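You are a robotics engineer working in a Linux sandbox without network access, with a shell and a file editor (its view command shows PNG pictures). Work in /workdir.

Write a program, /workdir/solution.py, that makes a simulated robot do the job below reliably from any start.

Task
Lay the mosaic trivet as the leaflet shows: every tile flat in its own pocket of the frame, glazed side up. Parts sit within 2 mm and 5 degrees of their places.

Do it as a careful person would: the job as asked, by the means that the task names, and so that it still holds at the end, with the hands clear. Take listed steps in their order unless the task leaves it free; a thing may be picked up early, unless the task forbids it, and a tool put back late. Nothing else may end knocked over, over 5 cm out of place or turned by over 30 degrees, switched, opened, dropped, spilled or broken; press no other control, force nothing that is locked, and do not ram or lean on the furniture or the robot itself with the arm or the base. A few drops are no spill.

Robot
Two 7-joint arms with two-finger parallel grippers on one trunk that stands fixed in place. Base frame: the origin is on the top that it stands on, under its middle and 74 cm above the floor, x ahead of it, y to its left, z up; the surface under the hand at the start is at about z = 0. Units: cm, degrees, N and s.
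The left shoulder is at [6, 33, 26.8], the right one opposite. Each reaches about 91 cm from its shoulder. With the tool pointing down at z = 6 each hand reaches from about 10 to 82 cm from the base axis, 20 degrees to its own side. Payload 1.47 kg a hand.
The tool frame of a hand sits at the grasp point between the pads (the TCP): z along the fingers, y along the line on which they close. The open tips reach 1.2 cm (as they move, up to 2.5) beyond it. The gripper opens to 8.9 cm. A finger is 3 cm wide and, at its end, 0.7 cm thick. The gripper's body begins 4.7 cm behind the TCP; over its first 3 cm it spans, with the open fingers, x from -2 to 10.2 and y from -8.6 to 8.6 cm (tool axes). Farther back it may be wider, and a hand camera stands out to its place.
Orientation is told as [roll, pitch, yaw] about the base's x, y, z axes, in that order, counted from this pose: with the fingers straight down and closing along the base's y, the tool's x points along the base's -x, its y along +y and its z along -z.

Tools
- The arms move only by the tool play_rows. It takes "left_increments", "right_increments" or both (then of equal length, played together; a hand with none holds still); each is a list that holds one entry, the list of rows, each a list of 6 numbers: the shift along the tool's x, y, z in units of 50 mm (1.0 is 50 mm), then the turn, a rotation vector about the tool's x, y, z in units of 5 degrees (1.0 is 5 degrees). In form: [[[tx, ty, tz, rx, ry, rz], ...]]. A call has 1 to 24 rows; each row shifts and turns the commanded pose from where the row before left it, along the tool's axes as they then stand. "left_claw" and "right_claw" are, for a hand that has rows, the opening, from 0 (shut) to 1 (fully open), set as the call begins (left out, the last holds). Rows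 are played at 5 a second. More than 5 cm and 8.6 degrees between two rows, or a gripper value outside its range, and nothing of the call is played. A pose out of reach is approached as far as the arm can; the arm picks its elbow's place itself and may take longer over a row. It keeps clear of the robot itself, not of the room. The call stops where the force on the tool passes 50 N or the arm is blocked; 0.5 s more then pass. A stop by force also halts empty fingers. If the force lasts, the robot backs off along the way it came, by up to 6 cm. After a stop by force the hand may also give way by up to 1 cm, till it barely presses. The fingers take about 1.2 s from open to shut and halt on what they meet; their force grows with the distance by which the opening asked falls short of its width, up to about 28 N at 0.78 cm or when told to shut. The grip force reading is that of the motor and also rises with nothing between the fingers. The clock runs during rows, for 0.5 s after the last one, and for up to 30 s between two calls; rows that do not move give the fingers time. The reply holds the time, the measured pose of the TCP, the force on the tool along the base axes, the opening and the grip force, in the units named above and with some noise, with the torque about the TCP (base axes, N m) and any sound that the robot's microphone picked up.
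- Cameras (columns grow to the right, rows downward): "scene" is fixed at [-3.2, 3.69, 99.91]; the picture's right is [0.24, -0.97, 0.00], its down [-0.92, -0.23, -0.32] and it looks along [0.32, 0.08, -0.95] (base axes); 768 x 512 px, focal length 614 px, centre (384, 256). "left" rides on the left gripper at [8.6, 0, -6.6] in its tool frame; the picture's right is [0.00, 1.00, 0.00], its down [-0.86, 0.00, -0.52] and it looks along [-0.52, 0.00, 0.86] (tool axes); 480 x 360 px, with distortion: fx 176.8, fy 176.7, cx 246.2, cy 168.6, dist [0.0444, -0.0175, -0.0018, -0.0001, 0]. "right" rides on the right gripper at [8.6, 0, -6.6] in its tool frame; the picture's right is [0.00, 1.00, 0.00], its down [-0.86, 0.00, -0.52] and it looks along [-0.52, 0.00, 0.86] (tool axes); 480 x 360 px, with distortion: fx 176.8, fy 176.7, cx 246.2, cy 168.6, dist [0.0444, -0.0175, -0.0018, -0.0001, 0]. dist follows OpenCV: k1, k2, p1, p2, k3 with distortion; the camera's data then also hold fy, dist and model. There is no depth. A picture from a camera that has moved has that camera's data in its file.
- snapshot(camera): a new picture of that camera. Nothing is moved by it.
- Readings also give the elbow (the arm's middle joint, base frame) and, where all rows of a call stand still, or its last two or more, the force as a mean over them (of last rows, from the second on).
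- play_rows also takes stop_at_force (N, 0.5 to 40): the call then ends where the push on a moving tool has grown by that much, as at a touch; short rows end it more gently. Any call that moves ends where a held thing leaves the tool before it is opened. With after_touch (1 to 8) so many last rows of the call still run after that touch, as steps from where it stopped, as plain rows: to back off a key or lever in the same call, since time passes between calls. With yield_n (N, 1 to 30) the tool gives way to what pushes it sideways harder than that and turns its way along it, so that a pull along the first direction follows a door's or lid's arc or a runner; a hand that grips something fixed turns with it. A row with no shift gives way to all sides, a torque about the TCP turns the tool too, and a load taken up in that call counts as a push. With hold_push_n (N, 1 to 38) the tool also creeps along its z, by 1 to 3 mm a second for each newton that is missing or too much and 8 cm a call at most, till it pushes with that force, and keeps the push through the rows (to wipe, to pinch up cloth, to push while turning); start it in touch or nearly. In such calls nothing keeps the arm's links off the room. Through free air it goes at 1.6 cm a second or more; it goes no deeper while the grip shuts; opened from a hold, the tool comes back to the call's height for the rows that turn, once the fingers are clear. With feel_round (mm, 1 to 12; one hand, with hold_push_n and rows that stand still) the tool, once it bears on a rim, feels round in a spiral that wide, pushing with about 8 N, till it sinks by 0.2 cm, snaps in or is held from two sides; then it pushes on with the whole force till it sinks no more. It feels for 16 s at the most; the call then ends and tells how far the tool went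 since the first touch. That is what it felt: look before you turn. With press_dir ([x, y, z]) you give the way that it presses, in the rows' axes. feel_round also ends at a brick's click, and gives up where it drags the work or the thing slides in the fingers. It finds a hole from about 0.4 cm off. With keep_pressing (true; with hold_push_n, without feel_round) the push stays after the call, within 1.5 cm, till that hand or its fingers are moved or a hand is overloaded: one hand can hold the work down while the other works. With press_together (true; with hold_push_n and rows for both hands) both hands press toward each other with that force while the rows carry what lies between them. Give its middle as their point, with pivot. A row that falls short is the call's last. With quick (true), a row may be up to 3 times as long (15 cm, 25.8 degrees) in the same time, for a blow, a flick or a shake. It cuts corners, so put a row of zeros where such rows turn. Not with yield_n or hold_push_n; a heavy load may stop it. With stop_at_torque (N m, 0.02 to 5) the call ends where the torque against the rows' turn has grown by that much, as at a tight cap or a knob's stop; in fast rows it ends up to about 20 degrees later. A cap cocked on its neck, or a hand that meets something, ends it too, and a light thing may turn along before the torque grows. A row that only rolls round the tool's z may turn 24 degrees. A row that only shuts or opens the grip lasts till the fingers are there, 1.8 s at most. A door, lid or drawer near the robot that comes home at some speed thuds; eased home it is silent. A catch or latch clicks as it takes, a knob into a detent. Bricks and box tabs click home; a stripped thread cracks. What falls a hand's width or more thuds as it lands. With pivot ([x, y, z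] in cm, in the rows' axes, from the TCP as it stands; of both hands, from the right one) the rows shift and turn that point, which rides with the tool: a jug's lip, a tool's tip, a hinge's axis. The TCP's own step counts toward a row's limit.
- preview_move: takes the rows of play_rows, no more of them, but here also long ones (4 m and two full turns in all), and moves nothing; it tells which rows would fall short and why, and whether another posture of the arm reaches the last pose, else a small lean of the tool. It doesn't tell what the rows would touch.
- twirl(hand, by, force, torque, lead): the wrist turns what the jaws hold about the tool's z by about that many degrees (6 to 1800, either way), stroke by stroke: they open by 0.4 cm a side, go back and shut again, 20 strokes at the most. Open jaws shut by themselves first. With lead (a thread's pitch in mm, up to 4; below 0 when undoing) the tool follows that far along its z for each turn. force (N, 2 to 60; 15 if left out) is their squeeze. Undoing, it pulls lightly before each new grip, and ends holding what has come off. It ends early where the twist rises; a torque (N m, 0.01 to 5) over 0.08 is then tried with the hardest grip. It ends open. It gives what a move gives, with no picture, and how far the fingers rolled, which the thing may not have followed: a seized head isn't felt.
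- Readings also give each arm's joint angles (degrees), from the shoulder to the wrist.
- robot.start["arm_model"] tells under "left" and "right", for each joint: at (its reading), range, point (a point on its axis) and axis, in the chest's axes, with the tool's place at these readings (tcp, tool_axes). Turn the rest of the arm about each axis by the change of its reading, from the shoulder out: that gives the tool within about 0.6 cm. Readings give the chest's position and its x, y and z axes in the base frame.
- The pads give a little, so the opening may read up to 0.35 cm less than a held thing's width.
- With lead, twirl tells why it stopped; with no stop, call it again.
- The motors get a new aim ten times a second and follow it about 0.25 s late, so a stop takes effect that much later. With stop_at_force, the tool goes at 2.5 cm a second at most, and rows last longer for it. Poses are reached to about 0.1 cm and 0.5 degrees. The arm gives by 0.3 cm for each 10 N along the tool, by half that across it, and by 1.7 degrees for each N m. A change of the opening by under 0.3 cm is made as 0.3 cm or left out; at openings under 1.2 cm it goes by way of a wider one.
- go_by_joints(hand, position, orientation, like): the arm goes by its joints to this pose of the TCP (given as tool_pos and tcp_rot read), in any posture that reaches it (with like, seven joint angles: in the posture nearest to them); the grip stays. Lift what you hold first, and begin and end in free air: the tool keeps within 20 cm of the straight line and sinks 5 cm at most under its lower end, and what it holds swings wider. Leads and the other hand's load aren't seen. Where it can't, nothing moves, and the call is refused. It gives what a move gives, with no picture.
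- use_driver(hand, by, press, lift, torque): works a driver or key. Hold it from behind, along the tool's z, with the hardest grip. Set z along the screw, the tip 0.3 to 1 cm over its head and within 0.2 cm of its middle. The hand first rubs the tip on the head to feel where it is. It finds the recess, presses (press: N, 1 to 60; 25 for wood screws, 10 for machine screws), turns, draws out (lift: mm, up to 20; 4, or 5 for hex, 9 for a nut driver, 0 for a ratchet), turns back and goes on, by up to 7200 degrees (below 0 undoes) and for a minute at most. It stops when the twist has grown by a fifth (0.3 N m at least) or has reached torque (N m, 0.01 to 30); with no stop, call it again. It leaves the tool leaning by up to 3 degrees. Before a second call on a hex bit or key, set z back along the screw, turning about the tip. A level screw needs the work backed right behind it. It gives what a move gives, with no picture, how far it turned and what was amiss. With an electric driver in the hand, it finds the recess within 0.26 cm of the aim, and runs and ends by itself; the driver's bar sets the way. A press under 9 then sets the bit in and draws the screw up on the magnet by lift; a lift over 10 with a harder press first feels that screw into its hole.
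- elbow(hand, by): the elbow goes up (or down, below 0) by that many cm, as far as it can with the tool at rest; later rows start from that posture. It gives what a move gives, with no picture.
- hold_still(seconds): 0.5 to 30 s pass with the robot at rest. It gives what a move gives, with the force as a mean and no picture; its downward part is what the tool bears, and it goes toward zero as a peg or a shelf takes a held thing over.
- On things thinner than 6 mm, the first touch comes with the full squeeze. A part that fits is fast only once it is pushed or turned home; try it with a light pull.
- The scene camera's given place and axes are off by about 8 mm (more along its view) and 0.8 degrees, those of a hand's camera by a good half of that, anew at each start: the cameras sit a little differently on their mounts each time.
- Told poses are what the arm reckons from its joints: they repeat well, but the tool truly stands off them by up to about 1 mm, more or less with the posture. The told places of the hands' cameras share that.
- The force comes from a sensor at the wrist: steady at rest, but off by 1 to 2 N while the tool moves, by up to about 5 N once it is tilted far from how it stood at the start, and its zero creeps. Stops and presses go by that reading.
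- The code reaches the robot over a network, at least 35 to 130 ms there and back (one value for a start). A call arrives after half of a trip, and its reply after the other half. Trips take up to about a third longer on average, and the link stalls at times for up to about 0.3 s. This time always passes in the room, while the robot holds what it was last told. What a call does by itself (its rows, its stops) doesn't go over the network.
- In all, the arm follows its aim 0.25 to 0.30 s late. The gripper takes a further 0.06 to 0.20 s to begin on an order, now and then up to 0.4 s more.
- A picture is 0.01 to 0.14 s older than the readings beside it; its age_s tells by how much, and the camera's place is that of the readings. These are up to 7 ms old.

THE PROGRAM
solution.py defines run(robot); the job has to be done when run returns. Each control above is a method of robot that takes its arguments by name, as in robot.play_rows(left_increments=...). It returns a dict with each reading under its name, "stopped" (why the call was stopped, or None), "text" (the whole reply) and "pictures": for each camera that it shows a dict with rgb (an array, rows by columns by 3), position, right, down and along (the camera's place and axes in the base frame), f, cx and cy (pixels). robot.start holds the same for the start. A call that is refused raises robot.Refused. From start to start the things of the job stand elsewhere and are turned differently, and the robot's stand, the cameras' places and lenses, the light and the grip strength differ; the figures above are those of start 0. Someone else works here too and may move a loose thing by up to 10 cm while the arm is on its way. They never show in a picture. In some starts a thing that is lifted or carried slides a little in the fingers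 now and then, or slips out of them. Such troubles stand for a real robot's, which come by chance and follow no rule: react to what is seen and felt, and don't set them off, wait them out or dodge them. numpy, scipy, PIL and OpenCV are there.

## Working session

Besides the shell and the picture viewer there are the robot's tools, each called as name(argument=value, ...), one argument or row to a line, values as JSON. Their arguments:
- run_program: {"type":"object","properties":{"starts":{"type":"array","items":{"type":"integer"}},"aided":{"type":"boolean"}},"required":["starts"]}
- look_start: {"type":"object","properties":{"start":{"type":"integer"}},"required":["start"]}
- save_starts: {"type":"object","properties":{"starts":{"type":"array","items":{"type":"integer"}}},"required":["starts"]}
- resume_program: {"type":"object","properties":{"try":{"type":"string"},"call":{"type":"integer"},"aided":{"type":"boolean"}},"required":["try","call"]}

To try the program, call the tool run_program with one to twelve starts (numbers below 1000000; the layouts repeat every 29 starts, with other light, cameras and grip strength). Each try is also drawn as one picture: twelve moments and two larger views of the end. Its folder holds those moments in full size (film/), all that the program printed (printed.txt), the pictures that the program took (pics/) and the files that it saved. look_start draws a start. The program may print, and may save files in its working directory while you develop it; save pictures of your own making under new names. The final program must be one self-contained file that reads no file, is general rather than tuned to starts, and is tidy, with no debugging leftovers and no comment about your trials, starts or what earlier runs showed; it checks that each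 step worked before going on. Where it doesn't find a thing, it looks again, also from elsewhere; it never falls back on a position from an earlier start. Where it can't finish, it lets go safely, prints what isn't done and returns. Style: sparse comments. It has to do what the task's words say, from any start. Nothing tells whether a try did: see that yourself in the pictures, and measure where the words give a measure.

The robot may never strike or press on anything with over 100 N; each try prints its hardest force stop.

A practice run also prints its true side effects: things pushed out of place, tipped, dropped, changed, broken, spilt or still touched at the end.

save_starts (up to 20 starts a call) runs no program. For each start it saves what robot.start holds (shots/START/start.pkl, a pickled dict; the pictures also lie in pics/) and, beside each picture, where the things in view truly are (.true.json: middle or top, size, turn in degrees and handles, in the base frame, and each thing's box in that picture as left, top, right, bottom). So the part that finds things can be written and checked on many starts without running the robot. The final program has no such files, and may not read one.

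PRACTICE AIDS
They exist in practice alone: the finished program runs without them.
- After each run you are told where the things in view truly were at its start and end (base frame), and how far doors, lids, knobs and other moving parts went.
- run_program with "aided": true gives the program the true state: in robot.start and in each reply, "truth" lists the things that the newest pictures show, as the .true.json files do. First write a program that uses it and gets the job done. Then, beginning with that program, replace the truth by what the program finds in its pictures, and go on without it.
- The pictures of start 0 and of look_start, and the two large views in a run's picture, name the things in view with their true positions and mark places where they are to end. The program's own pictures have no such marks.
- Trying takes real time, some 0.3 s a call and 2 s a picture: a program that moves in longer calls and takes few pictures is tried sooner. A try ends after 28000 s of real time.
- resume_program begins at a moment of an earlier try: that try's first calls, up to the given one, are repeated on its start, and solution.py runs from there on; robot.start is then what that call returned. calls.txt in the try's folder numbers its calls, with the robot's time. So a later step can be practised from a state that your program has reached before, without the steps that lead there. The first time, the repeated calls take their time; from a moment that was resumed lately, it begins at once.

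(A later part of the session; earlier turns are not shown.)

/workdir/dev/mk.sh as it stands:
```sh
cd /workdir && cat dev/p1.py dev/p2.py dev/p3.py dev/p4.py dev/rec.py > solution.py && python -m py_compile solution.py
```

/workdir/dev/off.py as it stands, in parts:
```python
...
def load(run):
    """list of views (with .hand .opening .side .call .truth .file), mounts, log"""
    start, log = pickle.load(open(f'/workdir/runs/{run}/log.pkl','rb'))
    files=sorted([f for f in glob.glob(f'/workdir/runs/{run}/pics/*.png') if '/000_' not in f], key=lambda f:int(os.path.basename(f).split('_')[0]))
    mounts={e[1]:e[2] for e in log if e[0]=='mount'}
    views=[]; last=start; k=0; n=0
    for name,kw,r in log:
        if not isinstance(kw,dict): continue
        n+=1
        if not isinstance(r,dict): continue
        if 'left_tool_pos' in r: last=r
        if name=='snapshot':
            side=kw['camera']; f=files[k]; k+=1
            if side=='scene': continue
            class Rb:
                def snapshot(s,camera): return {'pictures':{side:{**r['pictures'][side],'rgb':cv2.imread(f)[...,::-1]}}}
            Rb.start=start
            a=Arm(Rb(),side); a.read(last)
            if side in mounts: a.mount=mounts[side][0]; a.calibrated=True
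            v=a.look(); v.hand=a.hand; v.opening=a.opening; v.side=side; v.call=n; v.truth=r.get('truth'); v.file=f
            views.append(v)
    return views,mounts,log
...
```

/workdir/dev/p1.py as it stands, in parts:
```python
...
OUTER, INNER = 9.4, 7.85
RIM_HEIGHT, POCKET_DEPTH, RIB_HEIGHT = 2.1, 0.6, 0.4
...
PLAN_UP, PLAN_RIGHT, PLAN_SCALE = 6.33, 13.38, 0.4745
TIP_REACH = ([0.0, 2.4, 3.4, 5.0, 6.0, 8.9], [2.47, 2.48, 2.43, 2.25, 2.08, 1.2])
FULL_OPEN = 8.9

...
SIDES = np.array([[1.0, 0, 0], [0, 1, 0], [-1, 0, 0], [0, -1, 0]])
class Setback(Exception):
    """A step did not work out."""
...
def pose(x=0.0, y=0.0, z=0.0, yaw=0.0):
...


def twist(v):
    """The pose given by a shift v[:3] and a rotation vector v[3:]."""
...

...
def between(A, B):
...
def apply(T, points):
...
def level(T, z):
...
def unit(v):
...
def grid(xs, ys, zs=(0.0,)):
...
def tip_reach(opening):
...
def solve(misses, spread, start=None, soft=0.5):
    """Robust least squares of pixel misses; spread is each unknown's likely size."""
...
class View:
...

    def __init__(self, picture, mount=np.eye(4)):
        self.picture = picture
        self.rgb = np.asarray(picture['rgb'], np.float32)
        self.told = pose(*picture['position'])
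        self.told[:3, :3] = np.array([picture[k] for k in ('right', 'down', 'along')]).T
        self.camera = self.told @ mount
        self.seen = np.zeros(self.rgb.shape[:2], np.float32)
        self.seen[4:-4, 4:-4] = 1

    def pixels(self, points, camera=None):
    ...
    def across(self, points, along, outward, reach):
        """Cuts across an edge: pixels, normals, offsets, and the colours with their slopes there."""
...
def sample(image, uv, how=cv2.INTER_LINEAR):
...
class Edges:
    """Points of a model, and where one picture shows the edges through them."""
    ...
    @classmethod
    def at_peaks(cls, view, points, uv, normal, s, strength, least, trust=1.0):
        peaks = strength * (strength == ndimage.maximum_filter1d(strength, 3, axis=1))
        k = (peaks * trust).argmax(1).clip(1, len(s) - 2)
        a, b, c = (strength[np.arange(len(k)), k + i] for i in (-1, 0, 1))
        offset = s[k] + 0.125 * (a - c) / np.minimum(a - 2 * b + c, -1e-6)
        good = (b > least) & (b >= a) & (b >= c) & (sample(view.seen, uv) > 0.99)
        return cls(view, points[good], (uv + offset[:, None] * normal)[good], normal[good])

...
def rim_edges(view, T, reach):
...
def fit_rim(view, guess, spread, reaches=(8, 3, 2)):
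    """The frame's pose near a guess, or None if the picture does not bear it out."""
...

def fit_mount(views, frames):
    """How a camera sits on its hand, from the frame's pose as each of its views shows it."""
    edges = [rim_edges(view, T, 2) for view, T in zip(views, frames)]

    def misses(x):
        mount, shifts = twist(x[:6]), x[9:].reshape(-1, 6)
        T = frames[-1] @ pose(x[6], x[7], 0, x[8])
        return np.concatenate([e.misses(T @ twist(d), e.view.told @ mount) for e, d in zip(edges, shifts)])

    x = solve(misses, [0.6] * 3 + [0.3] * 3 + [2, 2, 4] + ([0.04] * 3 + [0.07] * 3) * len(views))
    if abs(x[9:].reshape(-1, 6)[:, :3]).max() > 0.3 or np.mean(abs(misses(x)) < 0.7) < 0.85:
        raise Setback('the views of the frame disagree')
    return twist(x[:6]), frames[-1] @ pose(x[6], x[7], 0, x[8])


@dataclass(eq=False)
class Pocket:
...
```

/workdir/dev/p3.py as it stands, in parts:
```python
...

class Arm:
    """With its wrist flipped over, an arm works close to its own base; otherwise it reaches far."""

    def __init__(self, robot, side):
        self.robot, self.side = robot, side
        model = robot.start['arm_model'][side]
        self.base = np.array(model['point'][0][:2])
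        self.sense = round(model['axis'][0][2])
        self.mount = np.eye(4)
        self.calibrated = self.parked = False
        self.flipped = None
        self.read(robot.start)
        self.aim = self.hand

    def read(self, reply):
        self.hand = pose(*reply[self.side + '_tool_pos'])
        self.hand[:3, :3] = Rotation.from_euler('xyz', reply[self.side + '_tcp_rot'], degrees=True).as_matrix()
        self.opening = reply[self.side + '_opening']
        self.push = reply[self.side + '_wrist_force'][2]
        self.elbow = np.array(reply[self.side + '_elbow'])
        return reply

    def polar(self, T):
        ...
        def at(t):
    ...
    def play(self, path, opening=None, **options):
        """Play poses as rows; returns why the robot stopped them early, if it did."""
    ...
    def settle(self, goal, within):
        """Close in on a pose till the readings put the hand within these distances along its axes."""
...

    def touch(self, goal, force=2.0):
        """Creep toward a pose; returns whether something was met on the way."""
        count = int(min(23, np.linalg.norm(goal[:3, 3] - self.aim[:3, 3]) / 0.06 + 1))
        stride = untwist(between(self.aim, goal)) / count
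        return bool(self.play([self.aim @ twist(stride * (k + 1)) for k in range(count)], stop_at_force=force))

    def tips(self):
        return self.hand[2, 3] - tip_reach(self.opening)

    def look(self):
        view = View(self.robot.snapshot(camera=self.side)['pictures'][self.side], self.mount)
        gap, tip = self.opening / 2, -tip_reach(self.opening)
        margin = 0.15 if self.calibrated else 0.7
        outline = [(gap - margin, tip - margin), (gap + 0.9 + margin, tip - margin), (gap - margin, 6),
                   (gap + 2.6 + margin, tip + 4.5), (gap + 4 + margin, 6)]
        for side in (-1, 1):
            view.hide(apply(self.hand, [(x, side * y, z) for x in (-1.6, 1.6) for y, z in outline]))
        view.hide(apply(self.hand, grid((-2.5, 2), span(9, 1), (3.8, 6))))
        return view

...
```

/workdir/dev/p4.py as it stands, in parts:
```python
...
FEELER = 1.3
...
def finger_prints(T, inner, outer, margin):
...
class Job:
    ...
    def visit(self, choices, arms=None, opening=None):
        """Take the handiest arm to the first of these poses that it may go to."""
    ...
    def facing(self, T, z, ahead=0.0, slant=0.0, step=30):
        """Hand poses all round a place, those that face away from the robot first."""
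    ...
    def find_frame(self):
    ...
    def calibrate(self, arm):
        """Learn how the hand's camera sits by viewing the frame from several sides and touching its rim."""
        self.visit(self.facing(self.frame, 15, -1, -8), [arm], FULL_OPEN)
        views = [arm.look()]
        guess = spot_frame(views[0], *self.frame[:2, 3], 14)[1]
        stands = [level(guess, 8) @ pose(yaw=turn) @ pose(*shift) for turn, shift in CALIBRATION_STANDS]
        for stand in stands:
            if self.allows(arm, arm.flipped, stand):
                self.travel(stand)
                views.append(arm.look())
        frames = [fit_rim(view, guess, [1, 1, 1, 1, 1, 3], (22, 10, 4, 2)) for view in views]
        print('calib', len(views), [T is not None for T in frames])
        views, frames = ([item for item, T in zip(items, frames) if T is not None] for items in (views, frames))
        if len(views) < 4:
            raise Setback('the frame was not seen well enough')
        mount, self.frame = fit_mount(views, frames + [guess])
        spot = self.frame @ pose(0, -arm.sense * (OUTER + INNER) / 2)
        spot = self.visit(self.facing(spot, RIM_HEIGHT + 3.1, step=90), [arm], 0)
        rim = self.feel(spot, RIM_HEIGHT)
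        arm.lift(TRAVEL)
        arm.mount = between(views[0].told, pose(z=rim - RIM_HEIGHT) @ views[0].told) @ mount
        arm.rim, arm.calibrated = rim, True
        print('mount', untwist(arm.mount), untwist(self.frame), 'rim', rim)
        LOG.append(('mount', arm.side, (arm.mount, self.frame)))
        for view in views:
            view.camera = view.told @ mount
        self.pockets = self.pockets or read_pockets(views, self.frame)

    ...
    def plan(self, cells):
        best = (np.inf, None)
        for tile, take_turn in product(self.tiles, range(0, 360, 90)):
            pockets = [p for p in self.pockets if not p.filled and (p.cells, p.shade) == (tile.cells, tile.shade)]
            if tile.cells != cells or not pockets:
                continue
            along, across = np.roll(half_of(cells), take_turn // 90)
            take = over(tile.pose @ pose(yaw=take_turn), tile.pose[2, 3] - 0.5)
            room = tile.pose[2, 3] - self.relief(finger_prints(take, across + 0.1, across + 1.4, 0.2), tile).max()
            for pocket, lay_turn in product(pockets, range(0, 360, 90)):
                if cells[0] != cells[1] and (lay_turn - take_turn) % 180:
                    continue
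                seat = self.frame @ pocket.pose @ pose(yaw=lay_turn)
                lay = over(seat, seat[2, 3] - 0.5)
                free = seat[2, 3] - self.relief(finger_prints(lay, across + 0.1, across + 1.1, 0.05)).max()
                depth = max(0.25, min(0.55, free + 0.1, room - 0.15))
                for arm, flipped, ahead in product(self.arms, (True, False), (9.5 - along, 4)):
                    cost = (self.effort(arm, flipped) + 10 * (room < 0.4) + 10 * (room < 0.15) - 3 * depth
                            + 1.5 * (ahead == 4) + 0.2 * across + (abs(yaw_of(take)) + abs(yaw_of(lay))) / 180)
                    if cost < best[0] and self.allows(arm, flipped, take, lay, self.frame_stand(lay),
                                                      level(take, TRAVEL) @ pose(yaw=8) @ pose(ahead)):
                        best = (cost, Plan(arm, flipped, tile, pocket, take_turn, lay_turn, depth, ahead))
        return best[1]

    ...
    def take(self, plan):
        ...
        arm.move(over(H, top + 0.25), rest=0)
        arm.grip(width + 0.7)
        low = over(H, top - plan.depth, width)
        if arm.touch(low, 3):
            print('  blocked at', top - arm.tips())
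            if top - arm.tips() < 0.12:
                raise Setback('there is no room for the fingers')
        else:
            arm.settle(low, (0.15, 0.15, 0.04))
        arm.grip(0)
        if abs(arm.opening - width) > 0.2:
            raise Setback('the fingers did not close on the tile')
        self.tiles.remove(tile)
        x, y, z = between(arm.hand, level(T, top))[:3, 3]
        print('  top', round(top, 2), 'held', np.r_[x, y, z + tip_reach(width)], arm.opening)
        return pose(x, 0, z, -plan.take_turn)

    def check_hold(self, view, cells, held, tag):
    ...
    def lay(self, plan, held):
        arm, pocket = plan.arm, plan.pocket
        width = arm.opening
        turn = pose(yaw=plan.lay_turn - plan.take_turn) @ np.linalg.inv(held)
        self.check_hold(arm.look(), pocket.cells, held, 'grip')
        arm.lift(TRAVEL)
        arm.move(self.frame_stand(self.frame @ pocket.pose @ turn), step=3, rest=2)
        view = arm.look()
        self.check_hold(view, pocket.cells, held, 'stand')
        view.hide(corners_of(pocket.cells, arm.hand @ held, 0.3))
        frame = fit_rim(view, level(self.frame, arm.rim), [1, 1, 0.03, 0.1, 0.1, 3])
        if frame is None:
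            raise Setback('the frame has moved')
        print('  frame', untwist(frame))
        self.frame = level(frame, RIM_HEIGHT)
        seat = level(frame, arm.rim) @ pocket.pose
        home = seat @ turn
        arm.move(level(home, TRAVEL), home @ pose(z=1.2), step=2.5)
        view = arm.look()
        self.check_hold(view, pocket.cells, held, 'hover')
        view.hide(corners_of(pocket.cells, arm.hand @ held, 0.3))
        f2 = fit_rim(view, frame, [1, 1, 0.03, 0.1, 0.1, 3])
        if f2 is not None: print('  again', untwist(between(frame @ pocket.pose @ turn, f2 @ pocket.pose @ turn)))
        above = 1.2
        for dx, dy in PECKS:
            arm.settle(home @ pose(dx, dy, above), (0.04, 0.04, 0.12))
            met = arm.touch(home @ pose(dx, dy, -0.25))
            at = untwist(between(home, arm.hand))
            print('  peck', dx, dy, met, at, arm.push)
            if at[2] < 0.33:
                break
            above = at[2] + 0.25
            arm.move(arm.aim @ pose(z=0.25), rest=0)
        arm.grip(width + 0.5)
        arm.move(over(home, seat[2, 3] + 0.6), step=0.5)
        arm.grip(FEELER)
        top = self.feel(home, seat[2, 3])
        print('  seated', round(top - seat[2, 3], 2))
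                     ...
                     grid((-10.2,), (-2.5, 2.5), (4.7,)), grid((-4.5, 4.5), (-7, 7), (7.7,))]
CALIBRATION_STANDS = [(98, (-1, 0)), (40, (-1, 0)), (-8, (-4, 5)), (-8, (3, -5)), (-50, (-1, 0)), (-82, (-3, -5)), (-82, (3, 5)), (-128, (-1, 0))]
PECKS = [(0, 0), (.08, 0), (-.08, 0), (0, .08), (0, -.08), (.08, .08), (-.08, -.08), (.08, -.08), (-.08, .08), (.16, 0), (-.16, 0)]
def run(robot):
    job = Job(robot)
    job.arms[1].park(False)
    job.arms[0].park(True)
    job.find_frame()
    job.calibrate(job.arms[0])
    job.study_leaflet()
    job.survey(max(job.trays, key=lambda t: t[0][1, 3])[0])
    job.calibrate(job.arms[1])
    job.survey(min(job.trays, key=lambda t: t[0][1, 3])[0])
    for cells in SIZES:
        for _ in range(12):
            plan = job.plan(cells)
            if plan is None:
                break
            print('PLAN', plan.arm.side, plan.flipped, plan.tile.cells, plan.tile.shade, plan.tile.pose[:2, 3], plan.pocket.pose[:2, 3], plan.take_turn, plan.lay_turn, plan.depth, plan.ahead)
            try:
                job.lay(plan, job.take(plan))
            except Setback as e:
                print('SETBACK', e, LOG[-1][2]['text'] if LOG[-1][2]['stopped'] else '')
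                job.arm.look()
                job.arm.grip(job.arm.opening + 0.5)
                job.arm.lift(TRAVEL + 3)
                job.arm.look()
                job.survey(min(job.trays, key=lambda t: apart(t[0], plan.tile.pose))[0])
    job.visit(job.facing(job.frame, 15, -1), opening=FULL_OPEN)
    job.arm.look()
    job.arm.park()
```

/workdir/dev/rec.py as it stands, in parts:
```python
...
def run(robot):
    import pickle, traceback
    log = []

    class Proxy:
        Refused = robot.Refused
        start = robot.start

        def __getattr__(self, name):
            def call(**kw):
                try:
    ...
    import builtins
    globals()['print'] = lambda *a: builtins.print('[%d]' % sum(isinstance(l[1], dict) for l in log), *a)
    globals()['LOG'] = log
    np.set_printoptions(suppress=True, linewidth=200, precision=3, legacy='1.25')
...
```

```bash
cd /workdir && cat > dev/ed.py <<'E'
class F:
    def __init__(s,n): s.p=f'/workdir/dev/{n}.py'; s.t=open(s.p).read()
    def __enter__(s): return s
    def __exit__(s,e,*a):
        if e is None: open(s.p,'w').write(s.t)
    def rep(s,a,b,n=1):
        assert s.t.count(a)>=1 and (n==0 or s.t.count(a)==n),(s.t.count(a),a)
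        s.t=s.t.replace(a,b)
    def cut(s,a,b,new):
        i=s.t.index(a); j=s.t.index(b,i+1) if b else len(s.t)
        s.t=s.t[:i]+new+s.t[j:]
E
python - <<'E'
exec(open('/workdir/dev/ed.py').read())
with F('p1') as f:
    f.cut("TIP_REACH =","FULL_OPEN","TIP_REACH = ([0.0, 1.3, 2.4, 3.1, 4.0, 5.0, 6.0, 8.9], [2.42, 2.5, 2.5, 2.47, 2.39, 2.26, 2.08, 1.2])\n")
    f.cut("    def __init__(self, picture","        self.seen = np.zeros",'''    def __init__(self, picture, hand, mount, opening):
        self.picture, self.hand, self.opening = picture, hand, opening
        self.rgb = np.asarray(picture['rgb'], np.float32)
        self.camera = hand @ mount
''')
    f.rep('''        self.seen[4:-4, 4:-4] = 1
''','''        self.seen[4:-4, 4:-4] = 1
''')
    f.rep("(b >= c) & (sample(view.seen, uv) > 0.99)","(b >= c) & (sample(view.seen, uv) > 0.99 if masked else True)")
    f.rep("least, trust=1.0)","least, trust=1.0, masked=True)")
    f.cut("def fit_mount","@dataclass(eq=False)",'''def finger_edges(view, reach):
    inward = np.repeat(SIDES[1::2], 8, 0)
    points = grid(np.tile(np.linspace(-0.8, 0.8, 8), 2), (0,), (-tip_reach(view.opening),)) - inward * view.opening / 2
    turn = view.hand[:3, :3]
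    uv, normal, s, _, slope = view.across(apply(view.hand, points), turn[:, 0], inward @ turn.T, reach)
    return Edges.at_peaks(view, points, uv, normal, s, slope[..., 0], 5, masked=False)


def fit_mount(views, frames, mount):
    """How a camera sits on its hand and where the frame is, from the frame's pose as each view shows it."""
    rims = [rim_edges(view, T, 2) for view, T in zip(views, frames)]
    frame, fingers = level(frames[0], RIM_HEIGHT), []

    def misses(x):
        M, T, shifts = mount @ twist(x[:6]), frame @ pose(x[6], x[7], 0, x[8]), x[10:].reshape(-1, 6)
        return np.concatenate([e.misses(T @ twist(d), e.view.hand @ M) for e, d in zip(rims, shifts)]
                              + [e.misses(np.eye(4), M) + x[9] for e in fingers])

    for _ in range(2):
        x = solve(misses, [0.6] * 3 + [0.3] * 3 + [2, 2, 4, 1] + ([0.04] * 3 + [0.07] * 3) * len(views))
        print('fit', x[:10], abs(x[10:].reshape(-1, 6)).max(0), np.mean(abs(misses(x)) < 0.7), [len(e.points) for e in fingers])
        if abs(x[10:].reshape(-1, 6)[:, :3]).max() > 0.3 or np.mean(abs(misses(x)) < 0.7) < 0.8:
            raise Setback('the views of the frame disagree')
        for view in views:
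            view.camera = view.hand @ mount @ twist(x[:6])
        fingers = [finger_edges(view, 4) for view in views]
    return mount @ twist(x[:6]), frame @ pose(x[6], x[7], 0, x[8])


''')
with F('p3') as f:
    f.rep("        self.mount = np.eye(4)\n","")
    f.rep('''        self.aim = self.hand

    def read''','''        self.aim = self.hand
        picture = robot.start['pictures'][side]
        camera = pose(*picture['position'])
        camera[:3, :3] = np.array([picture[axis] for axis in ('right', 'down', 'along')]).T
        self.mount = between(self.hand, camera)

    def read''')
    f.rep("[self.side], self.mount)","[self.side], self.hand, self.mount, self.opening)")
    f.cut("    def touch(","    def tips(",'''    def touch(self, goal, force=1.5):
        """Creep toward a pose and bear lightly on whatever is met; returns whether something was."""
        start = self.aim
        way = between(start, goal)[:3, 3]
        length = np.linalg.norm(way)
        steps = np.r_[np.linspace(0, length - BEAR, int(min(22, length / 0.06 + 2)))[1:], length, length]
        if not self.play([start @ pose(*unit(way) * s) for s in steps], stop_at_force=force, after_touch=2):
            return False
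        self.aim = start @ pose(*unit(way) * (between(start, self.hand)[:3, 3] @ unit(way) + BEAR))
        return True

''')
    f.rep("class Arm:","BEAR = 0.07\n\n\nclass Arm:")
with F('p4') as f:
    f.rep("self.visit(self.facing(self.frame, 15, -1, -8), [arm], FULL_OPEN)","self.visit(self.facing(self.frame, 15, -1, -8), [arm], 3.0)")
    f.rep("fit_mount(views, frames + [guess])","fit_mount(views, frames, arm.mount)")
    f.cut("        spot = self.frame @ pose(0, -arm","        rim = self.feel","        spot = self.visit(self.facing(self.frame, RIM_HEIGHT + 3.1, -(OUTER + INNER) / 2, step=90), [arm], FEELER)\n")
    f.rep("between(views[0].told, pose(z=rim - RIM_HEIGHT) @ views[0].told) @ mount","pose(z=rim - RIM_HEIGHT) @ mount")
    f.rep('''        for view in views:
            view.camera = view.told @ mount
''','')
    f.rep("finger_prints(lay, across + 0.1, across + 1.1, 0.05)","finger_prints(lay, across - 0.15, across + 1.1, 0.15)")
    f.rep("depth = max(0.25, min(0.55, free + 0.1, room - 0.15))","depth = max(0.26, min(0.5, free + 0.1, room - 0.15))")
    f.rep("f2 = fit_rim(view, frame, [1, 1, 0.03, 0.1, 0.1, 3])","f2 = fit_rim(view, frame, [0.1, 0.1, 0.03, 0.1, 0.1, 0.1], (3, 2))")
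    f.rep("self.check_hold(arm.look(), pocket.cells, held, 'grip')\n        ","")
    f.rep("if at[2] < 0.33","if at[2] < 0.35")
    f.rep("arm.settle(low, (0.15, 0.15, 0.04))","arm.settle(low, (0.15, 0.15, 0.035))")
    f.cut("CALIBRATION_STANDS = ","PECKS = ","CALIBRATION_STANDS = [(82, (-1, 0)), (-8, (-4, 5)), (-8, (3, -5)), (-50, (-1, 0)), (-100, (-1, 0))]\n")
with F('off') as f:
    f.rep("Rb.start=start","Rb.start=start")
E
bash dev/mk.sh
```

```text
(no output)
```

run_program(
  starts=[0,1,2,3],
  aided=true,
)

```text
start 0: the program crashed; ended at 41 s after 19 calls; force stops 0; side effects: none; picture: runs/014_start0/film.png
truly, at the start (base frame, cm): trivet frame middle [36.0, 15.0, 1.1], turned -90.0 degrees; large black tile middle [42.7, 48.7, 0.9], turned -4.0 degrees; large white tile middle [43.4, -2.4, 0.9], turned -86.0 degrees; large grey tile middle [27.3, 33.3, 0.9], turned -88.0 degrees; large black tile middle [27.8, -17.7, 0.9], turned 6.0 degrees; oblong white tile middle [42.7, 33.3, 0.9], turned -84.0 degrees; oblong black tile middle [46.5, -9.0, 0.9], turned -91.0 degrees; oblong white tile middle [26.0, 40.2, 0.9], turned 152.0 degrees; oblong black tile middle [31.0, -9.7, 0.9], turned 29.0 degrees; oblong white tile middle [30.4, 51.7, 0.9], turned 89.0 degrees; oblong grey tile middle [28.0, -2.3, 0.9], turned -7.0 degrees; small grey tile middle [40.6, 39.7, 0.9], turned 170.0 degrees; small grey tile middle [42.0, -12.2, 0.9], turned -126.0 degrees; small white tile middle [35.5, 45.5, 0.9], turned 106.0 degrees; small grey tile middle [35.7, -2.4, 0.9], turned -97.0 degrees; small black tile middle [35.0, 33.3, 0.9], turned -86.0 degrees
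truly, at the end (base frame, cm): trivet frame middle [30.4, 16.9, 1.1], turned -81.0 degrees; large black tile middle [42.7, 48.7, 0.9], turned -4.0 degrees; large white tile middle [43.4, -2.4, 0.9], turned -86.0 degrees; large grey tile middle [27.3, 33.3, 0.9], turned -88.0 degrees; large black tile middle [27.8, -17.7, 0.9], turned 6.0 degrees; oblong white tile middle [42.7, 33.3, 0.9], turned -84.0 degrees; oblong black tile middle [46.5, -9.0, 0.9], turned -91.0 degrees; oblong white tile middle [26.0, 40.2, 0.9], turned 152.0 degrees; oblong black tile middle [31.0, -9.7, 0.9], turned 29.0 degrees; oblong white tile middle [30.4, 51.7, 0.9], turned 89.0 degrees; oblong grey tile middle [28.0, -2.3, 0.9], turned -7.0 degrees; small grey tile middle [40.6, 39.7, 0.9], turned 170.0 degrees; small grey tile middle [42.0, -12.2, 0.9], turned -126.0 degrees; small white tile middle [35.5, 45.5, 0.9], turned 106.0 degrees; small grey tile middle [35.7, -2.4, 0.9], turned -97.0 degrees; small black tile middle [35.0, 33.3, 0.9], turned -86.0 degrees
[18] elbow 15.766695778523147 [12.895  5.763 53.01 ]
[19] calib 6 [True, True, True, False, False, False]
Traceback (most recent call last):
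  File "solution.py", line 919, in run
    _run(Proxy())
    ~~~~^^^^^^^^^
  File "solution.py", line 866, in run
    job.calibrate(job.arms[0])
    ~~~~~~~~~~~~~^^^^^^^^^^^^^
  File "solution.py", line 706, in calibrate
    raise Setback('the frame was not seen well enough')
<run_path>.Setback: the frame was not seen well enough

start 1: the program crashed; ended at 52 s after 22 calls; force stops 0; side effects: trivet frame is still touched; picture: runs/014_start1/film.png
truly, at the start (base frame, cm): trivet frame middle [36.0, 15.0, 1.1], turned -90.0 degrees; large black tile middle [44.4, 48.0, 0.9], turned 17.0 degrees; large white tile middle [42.7, -3.3, 0.9], turned -86.0 degrees; large grey tile middle [27.3, 33.3, 0.9], turned -88.0 degrees; large black tile middle [26.6, -16.8, 0.9], turned -29.0 degrees; oblong white tile middle [42.7, 33.3, 0.9], turned -84.0 degrees; oblong black tile middle [35.0, -19.1, 0.9], turned -68.0 degrees; oblong white tile middle [33.3, 39.0, 0.9], turned 163.0 degrees; oblong black tile middle [35.8, -10.6, 0.9], turned -70.0 degrees; oblong white tile middle [25.6, 50.2, 0.9], turned 73.0 degrees; oblong grey tile middle [27.3, -3.3, 0.9], turned -7.0 degrees; small grey tile middle [44.0, 42.4, 0.9], turned -93.0 degrees; small grey tile middle [44.7, -17.5, 0.9], turned 91.0 degrees; small white tile middle [35.0, 48.7, 0.9], turned -5.0 degrees; small grey tile middle [35.0, -3.3, 0.9], turned -97.0 degrees; small black tile middle [35.0, 33.3, 0.9], turned -86.0 degrees
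truly, at the end (base frame, cm): trivet frame middle [36.0, 15.0, 1.0], turned -90.0 degrees; large white tile middle [42.7, -3.3, 0.9], turned -86.0 degrees; large grey tile middle [27.3, 33.3, 0.9], turned -88.0 degrees; large black tile middle [26.6, -16.8, 0.9], turned -29.0 degrees; oblong black tile middle [35.0, -19.1, 0.9], turned -68.0 degrees; oblong white tile middle [33.3, 39.0, 0.9], turned 163.0 degrees; oblong black tile middle [35.8, -10.6, 0.9], turned -70.0 degrees; oblong grey tile middle [27.3, -3.3, 0.9], turned -7.0 degrees; small grey tile middle [44.7, -17.5, 0.9], turned 91.0 degrees; small white tile middle [35.0, 48.7, 0.9], turned -5.0 degrees; small grey tile middle [35.0, -3.3, 0.9], turned -97.0 degrees; small grey tile middle [46.6, -11.1, 0.9], turned -93.0 degrees; small black tile middle [27.3, 41.0, 0.9], turned -90.0 degrees; small white tile middle [29.7, -8.0, 0.9], turned 99.0 degrees; blue tile tray middle [35.0, -11.0, 0.6], turned -90.0 degrees; green tile tray middle [35.0, 41.0, 0.6], turned -90.0 degrees
[18] elbow 15.930097197894884 [13.204  6.58  52.7  ]
[19] calib 6 [True, True, True, True, True, True]
[19] fit [-0.435  0.14  -0.747  0.183  0.252 -0.207 -0.372 -0.289  0.341  0.   ] [0.053 0.039 0.025 0.034 0.061 0.207] 0.9394463667820069 []
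[19] fit [-0.415  0.139 -0.747  0.182  0.197 -0.121 -0.371 -0.287  0.237 -0.525] [0.059 0.035 0.025 0.035 0.059 0.202] 0.9436201780415431 [16, 16, 16, 16, 16, 16]
Traceback (most recent call last):
  File "solution.py", line 919, in run
    _run(Proxy())
    ~~~~^^^^^^^^^
  File "solution.py", line 866, in run
    job.calibrate(job.arms[0])
    ~~~~~~~~~~~~~^^^^^^^^^^^^^
  File "solution.py", line 709, in calibrate
    rim = self.feel(spot, RIM_HEIGHT)
  File "solution.py", line 675, in feel
    raise Setback('nothing was felt where a surface was seen')
<run_path>.Setback: nothing was felt where a surface was seen

start 2: the program crashed; ended at 51 s after 22 calls; force stops 0; side effects: trivet frame is still touched; picture: runs/014_start2/film.png
truly, at the start (base frame, cm): trivet frame middle [31.0, 20.0, 1.1], turned -90.0 degrees; large black tile middle [39.8, 55.8, 0.9], turned -93.0 degrees; large white tile middle [38.0, 2.4, 0.9], turned -83.0 degrees; large grey tile middle [22.3, 38.3, 0.9], turned -88.0 degrees; large black tile middle [23.4, -13.8, 0.9], turned 10.0 degrees; oblong white tile middle [37.7, 38.3, 0.9], turned -84.0 degrees; oblong black tile middle [38.8, -11.4, 0.9], turned 19.0 degrees; oblong white tile middle [28.8, 44.5, 0.9], turned -124.0 degrees; oblong black tile middle [28.3, -3.2, 0.9], turned 2.0 degrees; oblong white tile middle [22.3, 53.7, 0.9], turned -94.0 degrees; oblong grey tile middle [22.7, 1.6, 0.9], turned -4.0 degrees; small grey tile middle [35.0, 48.7, 0.9], turned 152.0 degrees; small grey tile middle [35.8, -16.3, 0.9], turned 59.0 degrees; small white tile middle [32.6, 56.5, 0.9], turned 94.0 degrees; small grey tile middle [30.3, 2.0, 0.9], turned -94.0 degrees; small black tile middle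 [30.0, 38.3, 0.9], turned -86.0 degrees
truly, at the end (base frame, cm): trivet frame middle [31.0, 20.0, 1.0], turned -90.0 degrees; large white tile middle [38.0, 2.4, 0.9], turned -83.0 degrees; large grey tile middle [22.3, 38.3, 0.9], turned -88.0 degrees; large black tile middle [23.4, -13.8, 0.9], turned 10.0 degrees; oblong white tile middle [28.8, 44.5, 0.9], turned -124.0 degrees; oblong black tile middle [28.3, -3.2, 0.9], turned 2.0 degrees; oblong grey tile middle [22.7, 1.6, 0.9], turned -4.0 degrees; small white tile middle [32.6, 56.5, 0.9], turned 94.0 degrees; small grey tile middle [30.3, 2.0, 0.9], turned -94.0 degrees; small grey tile middle [32.5, -7.0, 0.9], turned -65.0 degrees; small black tile middle [23.1, 48.2, 0.9], turned -117.0 degrees; small white tile middle [22.9, -3.2, 0.9], turned -110.0 degrees; blue tile tray middle [30.7, -5.7, 0.6], turned -87.0 degrees; green tile tray middle [30.0, 46.0, 0.6], turned -90.0 degrees; trivet leaflet middle [56.5, 20.0, 13.3], turned -90.0 degrees
[16] elbow 16.68086841116591 [ 7.106  5.492 55.19 ]
[19] calib 6 [True, True, True, True, True, True]
[19] fit [-0.279 -0.121 -0.352  0.214 -0.432 -0.198 -0.404 -0.421  0.002  0.   ] [0.014 0.036 0.029 0.067 0.135 0.142] 0.9634782608695652 []
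[19] fit [-0.225 -0.123 -0.352  0.211 -0.551 -0.043 -0.402 -0.411 -0.195 -0.542] [0.024 0.034 0.029 0.068 0.131 0.131] 0.9716840536512668 [16, 16, 16, 16, 16, 16]
Traceback (most recent call last):
  File "solution.py", line 919, in run
    _run(Proxy())
    ~~~~^^^^^^^^^
  File "solution.py", line 866, in run
    job.calibrate(job.arms[0])
    ~~~~~~~~~~~~~^^^^^^^^^^^^^
  File "solution.py", line 709, in calibrate
    rim = self.feel(spot, RIM_HEIGHT)
  File "solution.py", line 675, in feel
    raise Setback('nothing was felt where a surface was seen')
<run_path>.Setback: nothing was felt where a surface was seen

start 3: the program crashed; ended at 53 s after 22 calls; force stops 0; side effects: trivet frame is still touched; picture: runs/014_start3/film.png
truly, at the start (base frame, cm): trivet frame middle [36.0, 20.0, 1.1], turned -90.0 degrees; large black tile middle [42.7, 53.7, 0.9], turned -4.0 degrees; large white tile middle [43.1, 0.6, 0.9], turned -92.0 degrees; large grey tile middle [27.3, 38.3, 0.9], turned -88.0 degrees; large black tile middle [28.5, -10.8, 0.9], turned -11.0 degrees; oblong white tile middle [42.7, 38.3, 0.9], turned -84.0 degrees; oblong black tile middle [44.5, -15.4, 0.9], turned 94.0 degrees; oblong white tile middle [32.4, 45.8, 0.9], turned 110.0 degrees; oblong black tile middle [40.4, -5.9, 0.9], turned -10.0 degrees; oblong white tile middle [27.3, 53.7, 0.9], turned -94.0 degrees; oblong grey tile middle [27.8, 2.4, 0.9], turned -13.0 degrees; small grey tile middle [40.5, 46.4, 0.9], turned -170.0 degrees; small grey tile middle [36.4, -12.1, 0.9], turned 9.0 degrees; small white tile middle [33.6, 56.6, 0.9], turned 98.0 degrees; small grey tile middle [35.5, 1.5, 0.9], turned -103.0 degrees; small black tile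 middle [35.0, 38.3, 0.9], turned -86.0 degrees
truly, at the end (base frame, cm): trivet frame middle [36.0, 20.0, 1.0], turned -90.0 degrees; large black tile middle [42.7, 53.7, 0.9], turned -4.0 degrees; large white tile middle [43.1, 0.6, 0.9], turned -92.0 degrees; large grey tile middle [27.3, 38.3, 0.9], turned -88.0 degrees; large black tile middle [28.5, -10.8, 0.9], turned -11.0 degrees; oblong white tile middle [32.4, 45.8, 0.9], turned 110.0 degrees; oblong white tile middle [27.3, 53.7, 0.9], turned -94.0 degrees; oblong grey tile middle [27.8, 2.4, 0.9], turned -13.0 degrees; small grey tile middle [36.4, -12.1, 0.9], turned 9.0 degrees; small white tile middle [33.6, 56.6, 0.9], turned 98.0 degrees; small grey tile middle [35.5, 1.5, 0.9], turned -103.0 degrees; small grey tile middle [35.0, -17.0, 0.9], turned -15.0 degrees; small black tile middle [26.5, 47.0, 0.9], turned -170.0 degrees; small white tile middle [29.3, -17.0, 0.9], turned 67.0 degrees; blue tile tray middle [34.6, -6.1, 0.6], turned -96.0 degrees; green tile tray middle [35.0, 46.0, 0.6], turned -90.0 degrees
[18] elbow 15.643975901074782 [10.95   5.177 54.   ]
[19] calib 6 [True, True, True, True, True, True]
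[19] fit [ 0.143 -0.163  1.002  0.304  0.201 -0.018  0.323  0.178  0.177  0.   ] [0.046 0.031 0.011 0.058 0.048 0.123] 0.9730215827338129 []
[19] fit [ 0.163 -0.165  1.003  0.3    0.193 -0.045  0.327  0.188  0.195 -0.679] [0.045 0.034 0.012 0.06  0.056 0.118] 0.9723926380368099 [16, 16, 16, 16, 16, 16]
Traceback (most recent call last):
  File "solution.py", line 919, in run
    _run(Proxy())
    ~~~~^^^^^^^^^
  File "solution.py", line 866, in run
    job.calibrate(job.arms[0])
    ~~~~~~~~~~~~~^^^^^^^^^^^^^
  File "solution.py", line 709, in calibrate
    rim = self.feel(spot, RIM_HEIGHT)
  File "solution.py", line 675, in feel
    raise Setback('nothing was felt where a surface was seen')
<run_path>.Setback: nothing was felt where a surface was seen
```

```bash
cd /workdir && python - <<'E'
import pickle
for run,ks in (('014_start1',(-2,-1)),('013_start0',(-4,))):
    s,log=pickle.load(open(f'/workdir/runs/{run}/log.pkl','rb'))
    for k in ks:
        n,kw,r=log[k]
        print(n,{a:b for a,b in kw.items() if 'incr' not in a},[round(x[2]*5,3) for x in kw['left_increments'][0]],r['stopped'],[r.get('left'+x) for x in ('_tool_pos','_wrist_force','_opening')], r['clock'], r['text'].split('\n')[-1], [k for k in r if not k.startswith(('left','right'))])
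E
```

```text
play_rows {'stop_at_force': 5} [0.397, 0.397, 0.397, 0.397, 0.0] None [[25.87, 15.03, 5.16], [0.0, -0.1, 0.2], 1.32] 47.6 chest axes: [[1.0, 0.0, 0.0], [0.0, 1.0, 0.0], [0.0, 0.0, 1.0]] ['stopped', 'text', 'clock', 'chest position', 'chest axes', 'truth', 'pictures']
play_rows {'stop_at_force': 1.5, 'after_touch': 2} [0.053, 0.053, 0.053, 0.053, 0.053, 0.053, 0.053, 0.053, 0.053, 0.053, 0.053, 0.053, 0.053, 0.053, 0.053, 0.053, 0.053, 0.07, 0.0] None [[25.89, 15.02, 4.62], [-0.9, 0.0, 3.0], 1.32] 51.9 chest axes: [[1.0, 0.0, 0.0], [0.0, 1.0, 0.0], [0.0, 0.0, 1.0]] ['stopped', 'text', 'clock', 'a touch in row 14; it went on from row 18', 'chest position', 'chest axes', 'truth', 'pictures']
play_rows {'stop_at_force': 1.5, 'after_touch': 4} [0.06, 0.06, 0.06, 0.06, 0.06, 0.06, 0.06, 0.06, 0.06, 0.06, 0.06, 0.06, 0.06, 0.06, 0.06, 0.06, 0.06, 0.06, 0.06, 0.2, 0.0, 0.0, 0.0] None [[18.99, 13.95, 2.28], [-1.0, 1.7, 8.2], 5.04] 304.2 chest axes: [[1.0, 0.0, 0.0], [0.0, 1.0, 0.0], [0.0, 0.0, 1.0]] ['stopped', 'text', 'clock', 'a touch in row 10; it went on from row 20', 'chest position', 'chest axes', 'truth', 'pictures']
```

```bash
cd /workdir && python - <<'E'
exec(open('/workdir/dev/ed.py').read())
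with F('p3') as f:
    f.rep('''        self.elbow = np.array(reply[self.side + '_elbow'])
''','''        self.elbow = np.array(reply[self.side + '_elbow'])
        self.touched = 'a touch in row' in reply['text']
''')
    f.rep("        start = self.aim\n        way","        start, push = self.aim, self.push\n        way")
    f.rep('''        if not self.play([start @ pose(*unit(way) * s) for s in steps], stop_at_force=force, after_touch=2):
            return False
''','''        stopped = self.play([start @ pose(*unit(way) * s) for s in steps], stop_at_force=force, after_touch=2)
        if stopped:
            raise Setback(f'the {self.side} arm was stopped: {stopped}')
        if not self.touched and self.push < push + force:
            return False
''')
with F('p4') as f:
    f.rep('''    job.find_frame()
    job.calibrate(job.arms[0])
''','''    def cal(arm):
        for _ in range(3):
            try:
                return job.calibrate(arm)
            except Setback as e:
                print('SETBACK', e)
                job.find_frame()
    job.find_frame()
    cal(job.arms[0])
''')
    f.rep("    job.calibrate(job.arms[1])","    cal(job.arms[1])")
with F('rec') as f:
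    f.cut("    globals()['print']","    globals()['LOG']",'''    out = open('trace.txt', 'w')

    def say(*a):
        n = '[%d]' % sum(isinstance(l[1], dict) for l in log)
        builtins.print(n, *a, file=out, flush=True)
        if str(a[0])[:1].isupper() and a[0] != 'PLAN':
            builtins.print(n, str(' '.join(map(str, a)))[:200])
    globals()['print'] = say
''')
with F('p4') as f:
    f.rep("print('SETBACK', e, LOG[-1][2]['text'] if LOG[-1][2]['stopped'] else '')","print('SETBACK', e)")
E
python -c "
import pickle; s=pickle.load(open('/workdir/shots/0/start.pkl','rb')); print('text' in s)"; bash dev/mk.sh
```

```text
True
```

run_program(
  starts=[1,2,3],
  aided=true,
)

```text
start 1: the program crashed; ended at 492 s after 241 calls; force stops 0; side effects: none; picture: runs/015_start1/film.png
truly, at the start (base frame, cm): trivet frame middle [36.0, 15.0, 1.1], turned -90.0 degrees; large black tile middle [44.4, 48.0, 0.9], turned 17.0 degrees; large white tile middle [42.7, -3.3, 0.9], turned -86.0 degrees; large grey tile middle [27.3, 33.3, 0.9], turned -88.0 degrees; large black tile middle [26.6, -16.8, 0.9], turned -29.0 degrees; oblong white tile middle [42.7, 33.3, 0.9], turned -84.0 degrees; oblong black tile middle [35.0, -19.1, 0.9], turned -68.0 degrees; oblong white tile middle [33.3, 39.0, 0.9], turned 163.0 degrees; oblong black tile middle [35.8, -10.6, 0.9], turned -70.0 degrees; oblong white tile middle [25.6, 50.2, 0.9], turned 73.0 degrees; oblong grey tile middle [27.3, -3.3, 0.9], turned -7.0 degrees; small grey tile middle [44.0, 42.4, 0.9], turned -93.0 degrees; small grey tile middle [44.7, -17.5, 0.9], turned 91.0 degrees; small white tile middle [35.0, 48.7, 0.9], turned -5.0 degrees; small grey tile middle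 [35.0, -3.3, 0.9], turned -97.0 degrees; small black tile middle [35.0, 33.3, 0.9], turned -86.0 degrees
truly, at the end (base frame, cm): trivet frame middle [36.0, 15.0, 1.1], turned -90.0 degrees; large black tile middle [44.4, 48.0, 0.9], turned 17.0 degrees; large white tile middle [42.7, -3.3, 0.9], turned -86.0 degrees; large grey tile middle [27.3, 33.3, 0.9], turned -88.0 degrees; large black tile middle [26.6, -16.8, 0.9], turned -29.0 degrees; oblong white tile middle [42.7, 33.3, 0.9], turned -84.0 degrees; oblong black tile middle [35.0, -19.1, 0.9], turned -68.0 degrees; oblong white tile middle [33.3, 39.0, 0.9], turned 163.0 degrees; oblong black tile middle [35.8, -10.6, 0.9], turned -70.0 degrees; oblong white tile middle [25.6, 50.2, 0.9], turned 73.0 degrees; oblong grey tile middle [27.5, -2.6, 0.9], turned -6.0 degrees; small grey tile middle [33.2, 8.5, 2.0], turned -180.0 degrees; small grey tile middle [38.4, 13.8, 2.0], turned -90.0 degrees; small white tile middle [28.0, 16.3, 2.0], turned 0.0 degrees; small grey tile middle [33.2, 13.8, 2.0], turned -90.0 degrees; small black tile middle [30.6, 21.5, 2.0], turned -90.0 degrees
[238] SETBACK the fingers did not close on the tile
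Traceback (most recent call last):
  File "solution.py", line 889, in run
    job.lay(plan, job.take(plan))
                  ~~~~~~~~^^^^^^
  File "solution.py", line 800, in take
    raise Setback('the fingers did not close on the tile')
<run_path>.Setback: the fingers did not close on the tile

During handling of the above exception, another exception occurred:

Traceback (most recent call last):
  File "solution.py", line 937, in run
    _run(Proxy())
    ~~~~^^^^^^^^^
  File "solution.py", line 894, in run
    job.arm.lift(TRAVEL + 3)
    ~~~~~~~~~~~~^^^^^^^^^^^^
  File "solution.py", line 518, in lift
    self.move(level(self.aim, max(z, self.aim[2, 3])), step=1.5, **options)
    ~~~~~~~~~^^^^^^^^^^^^^^^^^^^^^^^^^^^^^^^^^^^^^^^^^^^^^^^^^^^^^^^^^^^^^^
  File "solution.py", line 500, in move
    raise Setback(f'the {self.side} arm was stopped: {stopped}')
<run_path>.Setback: the right arm was stopped: stopped in row 3 (right hand): the held thing left the tool; the commanded pose is now the measured one

start 2: the program crashed; ended at 862 s after 460 calls; force stops 0; side effects: none; picture: runs/015_start2/film.png
truly, at the start (base frame, cm): trivet frame middle [31.0, 20.0, 1.1], turned -90.0 degrees; large black tile middle [39.8, 55.8, 0.9], turned -93.0 degrees; large white tile middle [38.0, 2.4, 0.9], turned -83.0 degrees; large grey tile middle [22.3, 38.3, 0.9], turned -88.0 degrees; large black tile middle [23.4, -13.8, 0.9], turned 10.0 degrees; oblong white tile middle [37.7, 38.3, 0.9], turned -84.0 degrees; oblong black tile middle [38.8, -11.4, 0.9], turned 19.0 degrees; oblong white tile middle [28.8, 44.5, 0.9], turned -124.0 degrees; oblong black tile middle [28.3, -3.2, 0.9], turned 2.0 degrees; oblong white tile middle [22.3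, 53.7, 0.9], turned -94.0 degrees; oblong grey tile middle [22.7, 1.6, 0.9], turned -4.0 degrees; small grey tile middle [35.0, 48.7, 0.9], turned 152.0 degrees; small grey tile middle [35.8, -16.3, 0.9], turned 59.0 degrees; small white tile middle [32.6, 56.5, 0.9], turned 94.0 degrees; small grey tile middle [30.3, 2.0, 0.9], turned -94.0 degrees; small black tile middle [30.0, 38.3, 0.9], turned -86.0 degrees
truly, at the end (base frame, cm): trivet frame middle [31.0, 20.0, 1.1], turned -90.0 degrees; large black tile middle [39.8, 55.8, 0.9], turned -93.0 degrees; large white tile middle [32.1, 14.8, 2.0], turned -90.0 degrees; large grey tile middle [22.3, 38.3, 0.9], turned -88.0 degrees; large black tile middle [23.4, -13.8, 0.9], turned 10.0 degrees; oblong white tile middle [29.4, 26.5, 2.0], turned 0.0 degrees; oblong black tile middle [36.0, 17.5, 2.0], turned 90.0 degrees; oblong white tile middle [24.3, 18.7, 2.0], turned -180.0 degrees; oblong black tile middle [30.8, 20.1, 2.0], turned -90.0 degrees; oblong white tile middle [34.7, 21.3, 2.0], turned 180.0 degrees; oblong grey tile middle [23.0, 25.2, 2.0], turned -90.0 degrees; small grey tile middle [28.2, 13.5, 2.0], turned -180.0 degrees; small grey tile middle [36.0, 13.5, 2.0], turned 90.0 degrees; small white tile middle [23.0, 21.4, 2.0], turned -180.0 degrees; small grey tile middle [28.2, 18.7, 2.0], turned -90.0 degrees; small black tile middle [25.6, 26.5, 2.0], turned -90.0 degrees
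[23] SETBACK part of the frame is hidden
[224] SETBACK the fingers did not close on the tile
[263] SETBACK the right arm was stopped: stopped in row 5 (right hand): the held thing left the tool; the commanded pose is now the measured one
[455] SETBACK the left arm fell short
Traceback (most recent call last):
  File "solution.py", line 889, in run
    job.lay(plan, job.take(plan))
                  ~~~~~~~~^^^^^^
  File "solution.py", line 778, in take
    self.travel(level(tile.pose, TRAVEL) @ turn @ pose(yaw=8) @ pose(plan.ahead), FEELER)
    ~~~~~~~~~~~^^^^^^^^^^^^^^^^^^^^^^^^^^^^^^^^^^^^^^^^^^^^^^^^^^^^^^^^^^^^^^^^^^^^^^^^^^
  File "solution.py", line 656, in travel
    arm.move(up, across, opening=opening, rest=2)
    ~~~~~~~~^^^^^^^^^^^^^^^^^^^^^^^^^^^^^^^^^^^^^
  File "solution.py", line 505, in move
    raise Setback(f'the {self.side} arm fell short')
<run_path>.Setback: the left arm fell short

During handling of the above exception, another exception occurred:

Traceback (most recent call last):
  File "solution.py", line 937, in run
    _run(Proxy())
    ~~~~^^^^^^^^^
  File "solution.py", line 896, in run
    job.survey(min(job.trays, key=lambda t: apart(t[0], plan.tile.pose))[0])
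    ~~~~~~~~~~^^^^^^^^^^^^^^^^^^^^^^^^^^^^^^^^^^^^^^^^^^^^^^^^^^^^^^^^^^^^^^
  File "solution.py", line 732, in survey
    self.visit(self.facing(place, 20, -3), opening=FULL_OPEN)
    ~~~~~~~~~~^^^^^^^^^^^^^^^^^^^^^^^^^^^^^^^^^^^^^^^^^^^^^^^
  File "solution.py", line 667, in visit
    self.travel(goal, opening)
    ~~~~~~~~~~~^^^^^^^^^^^^^^^
  File "solution.py", line 656, in travel
    arm.move(up, across, opening=opening, rest=2)
    ~~~~~~~~^^^^^^^^^^^^^^^^^^^^^^^^^^^^^^^^^^^^^
  File "solution.py", line 505, in move
    raise Setback(f'the {self.side} arm fell short')
<run_path>.Setback: the left arm fell short

start 3: the program crashed; ended at 562 s after 300 calls; force stops 0; side effects: none; picture: runs/015_start3/film.png
truly, at the start (base frame, cm): trivet frame middle [36.0, 20.0, 1.1], turned -90.0 degrees; large black tile middle [42.7, 53.7, 0.9], turned -4.0 degrees; large white tile middle [43.1, 0.6, 0.9], turned -92.0 degrees; large grey tile middle [27.3, 38.3, 0.9], turned -88.0 degrees; large black tile middle [28.5, -10.8, 0.9], turned -11.0 degrees; oblong white tile middle [42.7, 38.3, 0.9], turned -84.0 degrees; oblong black tile middle [44.5, -15.4, 0.9], turned 94.0 degrees; oblong white tile middle [32.4, 45.8, 0.9], turned 110.0 degrees; oblong black tile middle [40.4, -5.9, 0.9], turned -10.0 degrees; oblong white tile middle [27.3, 53.7, 0.9], turned -94.0 degrees; oblong grey tile middle [27.8, 2.4, 0.9], turned -13.0 degrees; small grey tile middle [40.5, 46.4, 0.9], turned -170.0 degrees; small grey tile middle [36.4, -12.1, 0.9], turned 9.0 degrees; small white tile middle [33.6, 56.6, 0.9], turned 98.0 degrees; small grey tile middle [35.5, 1.5, 0.9], turned -103.0 degrees; small black tile middle [35.0, 38.3,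 0.9], turned -86.0 degrees
truly, at the end (base frame, cm): trivet frame middle [36.0, 20.0, 1.1], turned -90.0 degrees; large black tile middle [42.7, 53.7, 0.9], turned -4.0 degrees; large white tile middle [43.1, 0.6, 0.9], turned -92.0 degrees; large grey tile middle [27.3, 38.3, 0.9], turned -88.0 degrees; large black tile middle [28.5, -10.8, 0.9], turned -11.0 degrees; oblong white tile middle [42.7, 38.3, 0.9], turned -84.0 degrees; oblong black tile middle [40.9, -11.6, 0.9], turned 93.0 degrees; oblong white tile middle [32.4, 45.8, 0.9], turned 110.0 degrees; oblong black tile middle [40.3, -6.1, 0.9], turned -11.0 degrees; oblong white tile middle [27.3, 53.7, 0.9], turned -94.0 degrees; oblong grey tile middle [28.1, 3.2, 0.9], turned -12.0 degrees; small grey tile middle [38.4, 18.7, 2.0], turned 180.0 degrees; small grey tile middle [35.9, 11.6, 2.6], turned 92.0 degrees; small white tile middle [35.8, 23.9, 2.0], turned -180.0 degrees; small grey tile middle [33.2, 18.8, 2.0], turned -90.0 degrees; small black tile middle [30.5, 26.5, 2.0], turned -90.0 degrees
[23] SETBACK part of the frame is hidden
[98] SETBACK the right arm was stopped: stopped in row 12 (right hand): the held thing left the tool; the commanded pose is now the measured one
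[283] SETBACK the fingers did not close on the tile
[297] SETBACK the fingers did not close on the tile
Traceback (most recent call last):
  File "solution.py", line 889, in run
    job.lay(plan, job.take(plan))
                  ~~~~~~~~^^^^^^
  File "solution.py", line 800, in take
    raise Setback('the fingers did not close on the tile')
<run_path>.Setback: the fingers did not close on the tile

During handling of the above exception, another exception occurred:

Traceback (most recent call last):
  File "solution.py", line 937, in run
    _run(Proxy())
    ~~~~^^^^^^^^^
  File "solution.py", line 894, in run
    job.arm.lift(TRAVEL + 3)
    ~~~~~~~~~~~~^^^^^^^^^^^^
  File "solution.py", line 518, in lift
    self.move(level(self.aim, max(z, self.aim[2, 3])), step=1.5, **options)
    ~~~~~~~~~^^^^^^^^^^^^^^^^^^^^^^^^^^^^^^^^^^^^^^^^^^^^^^^^^^^^^^^^^^^^^^
  File "solution.py", line 500, in move
    raise Setback(f'the {self.side} arm was stopped: {stopped}')
<run_path>.Setback: the right arm was stopped: stopped in row 3 (right hand): the held thing left the tool; the commanded pose is now the measured one
```

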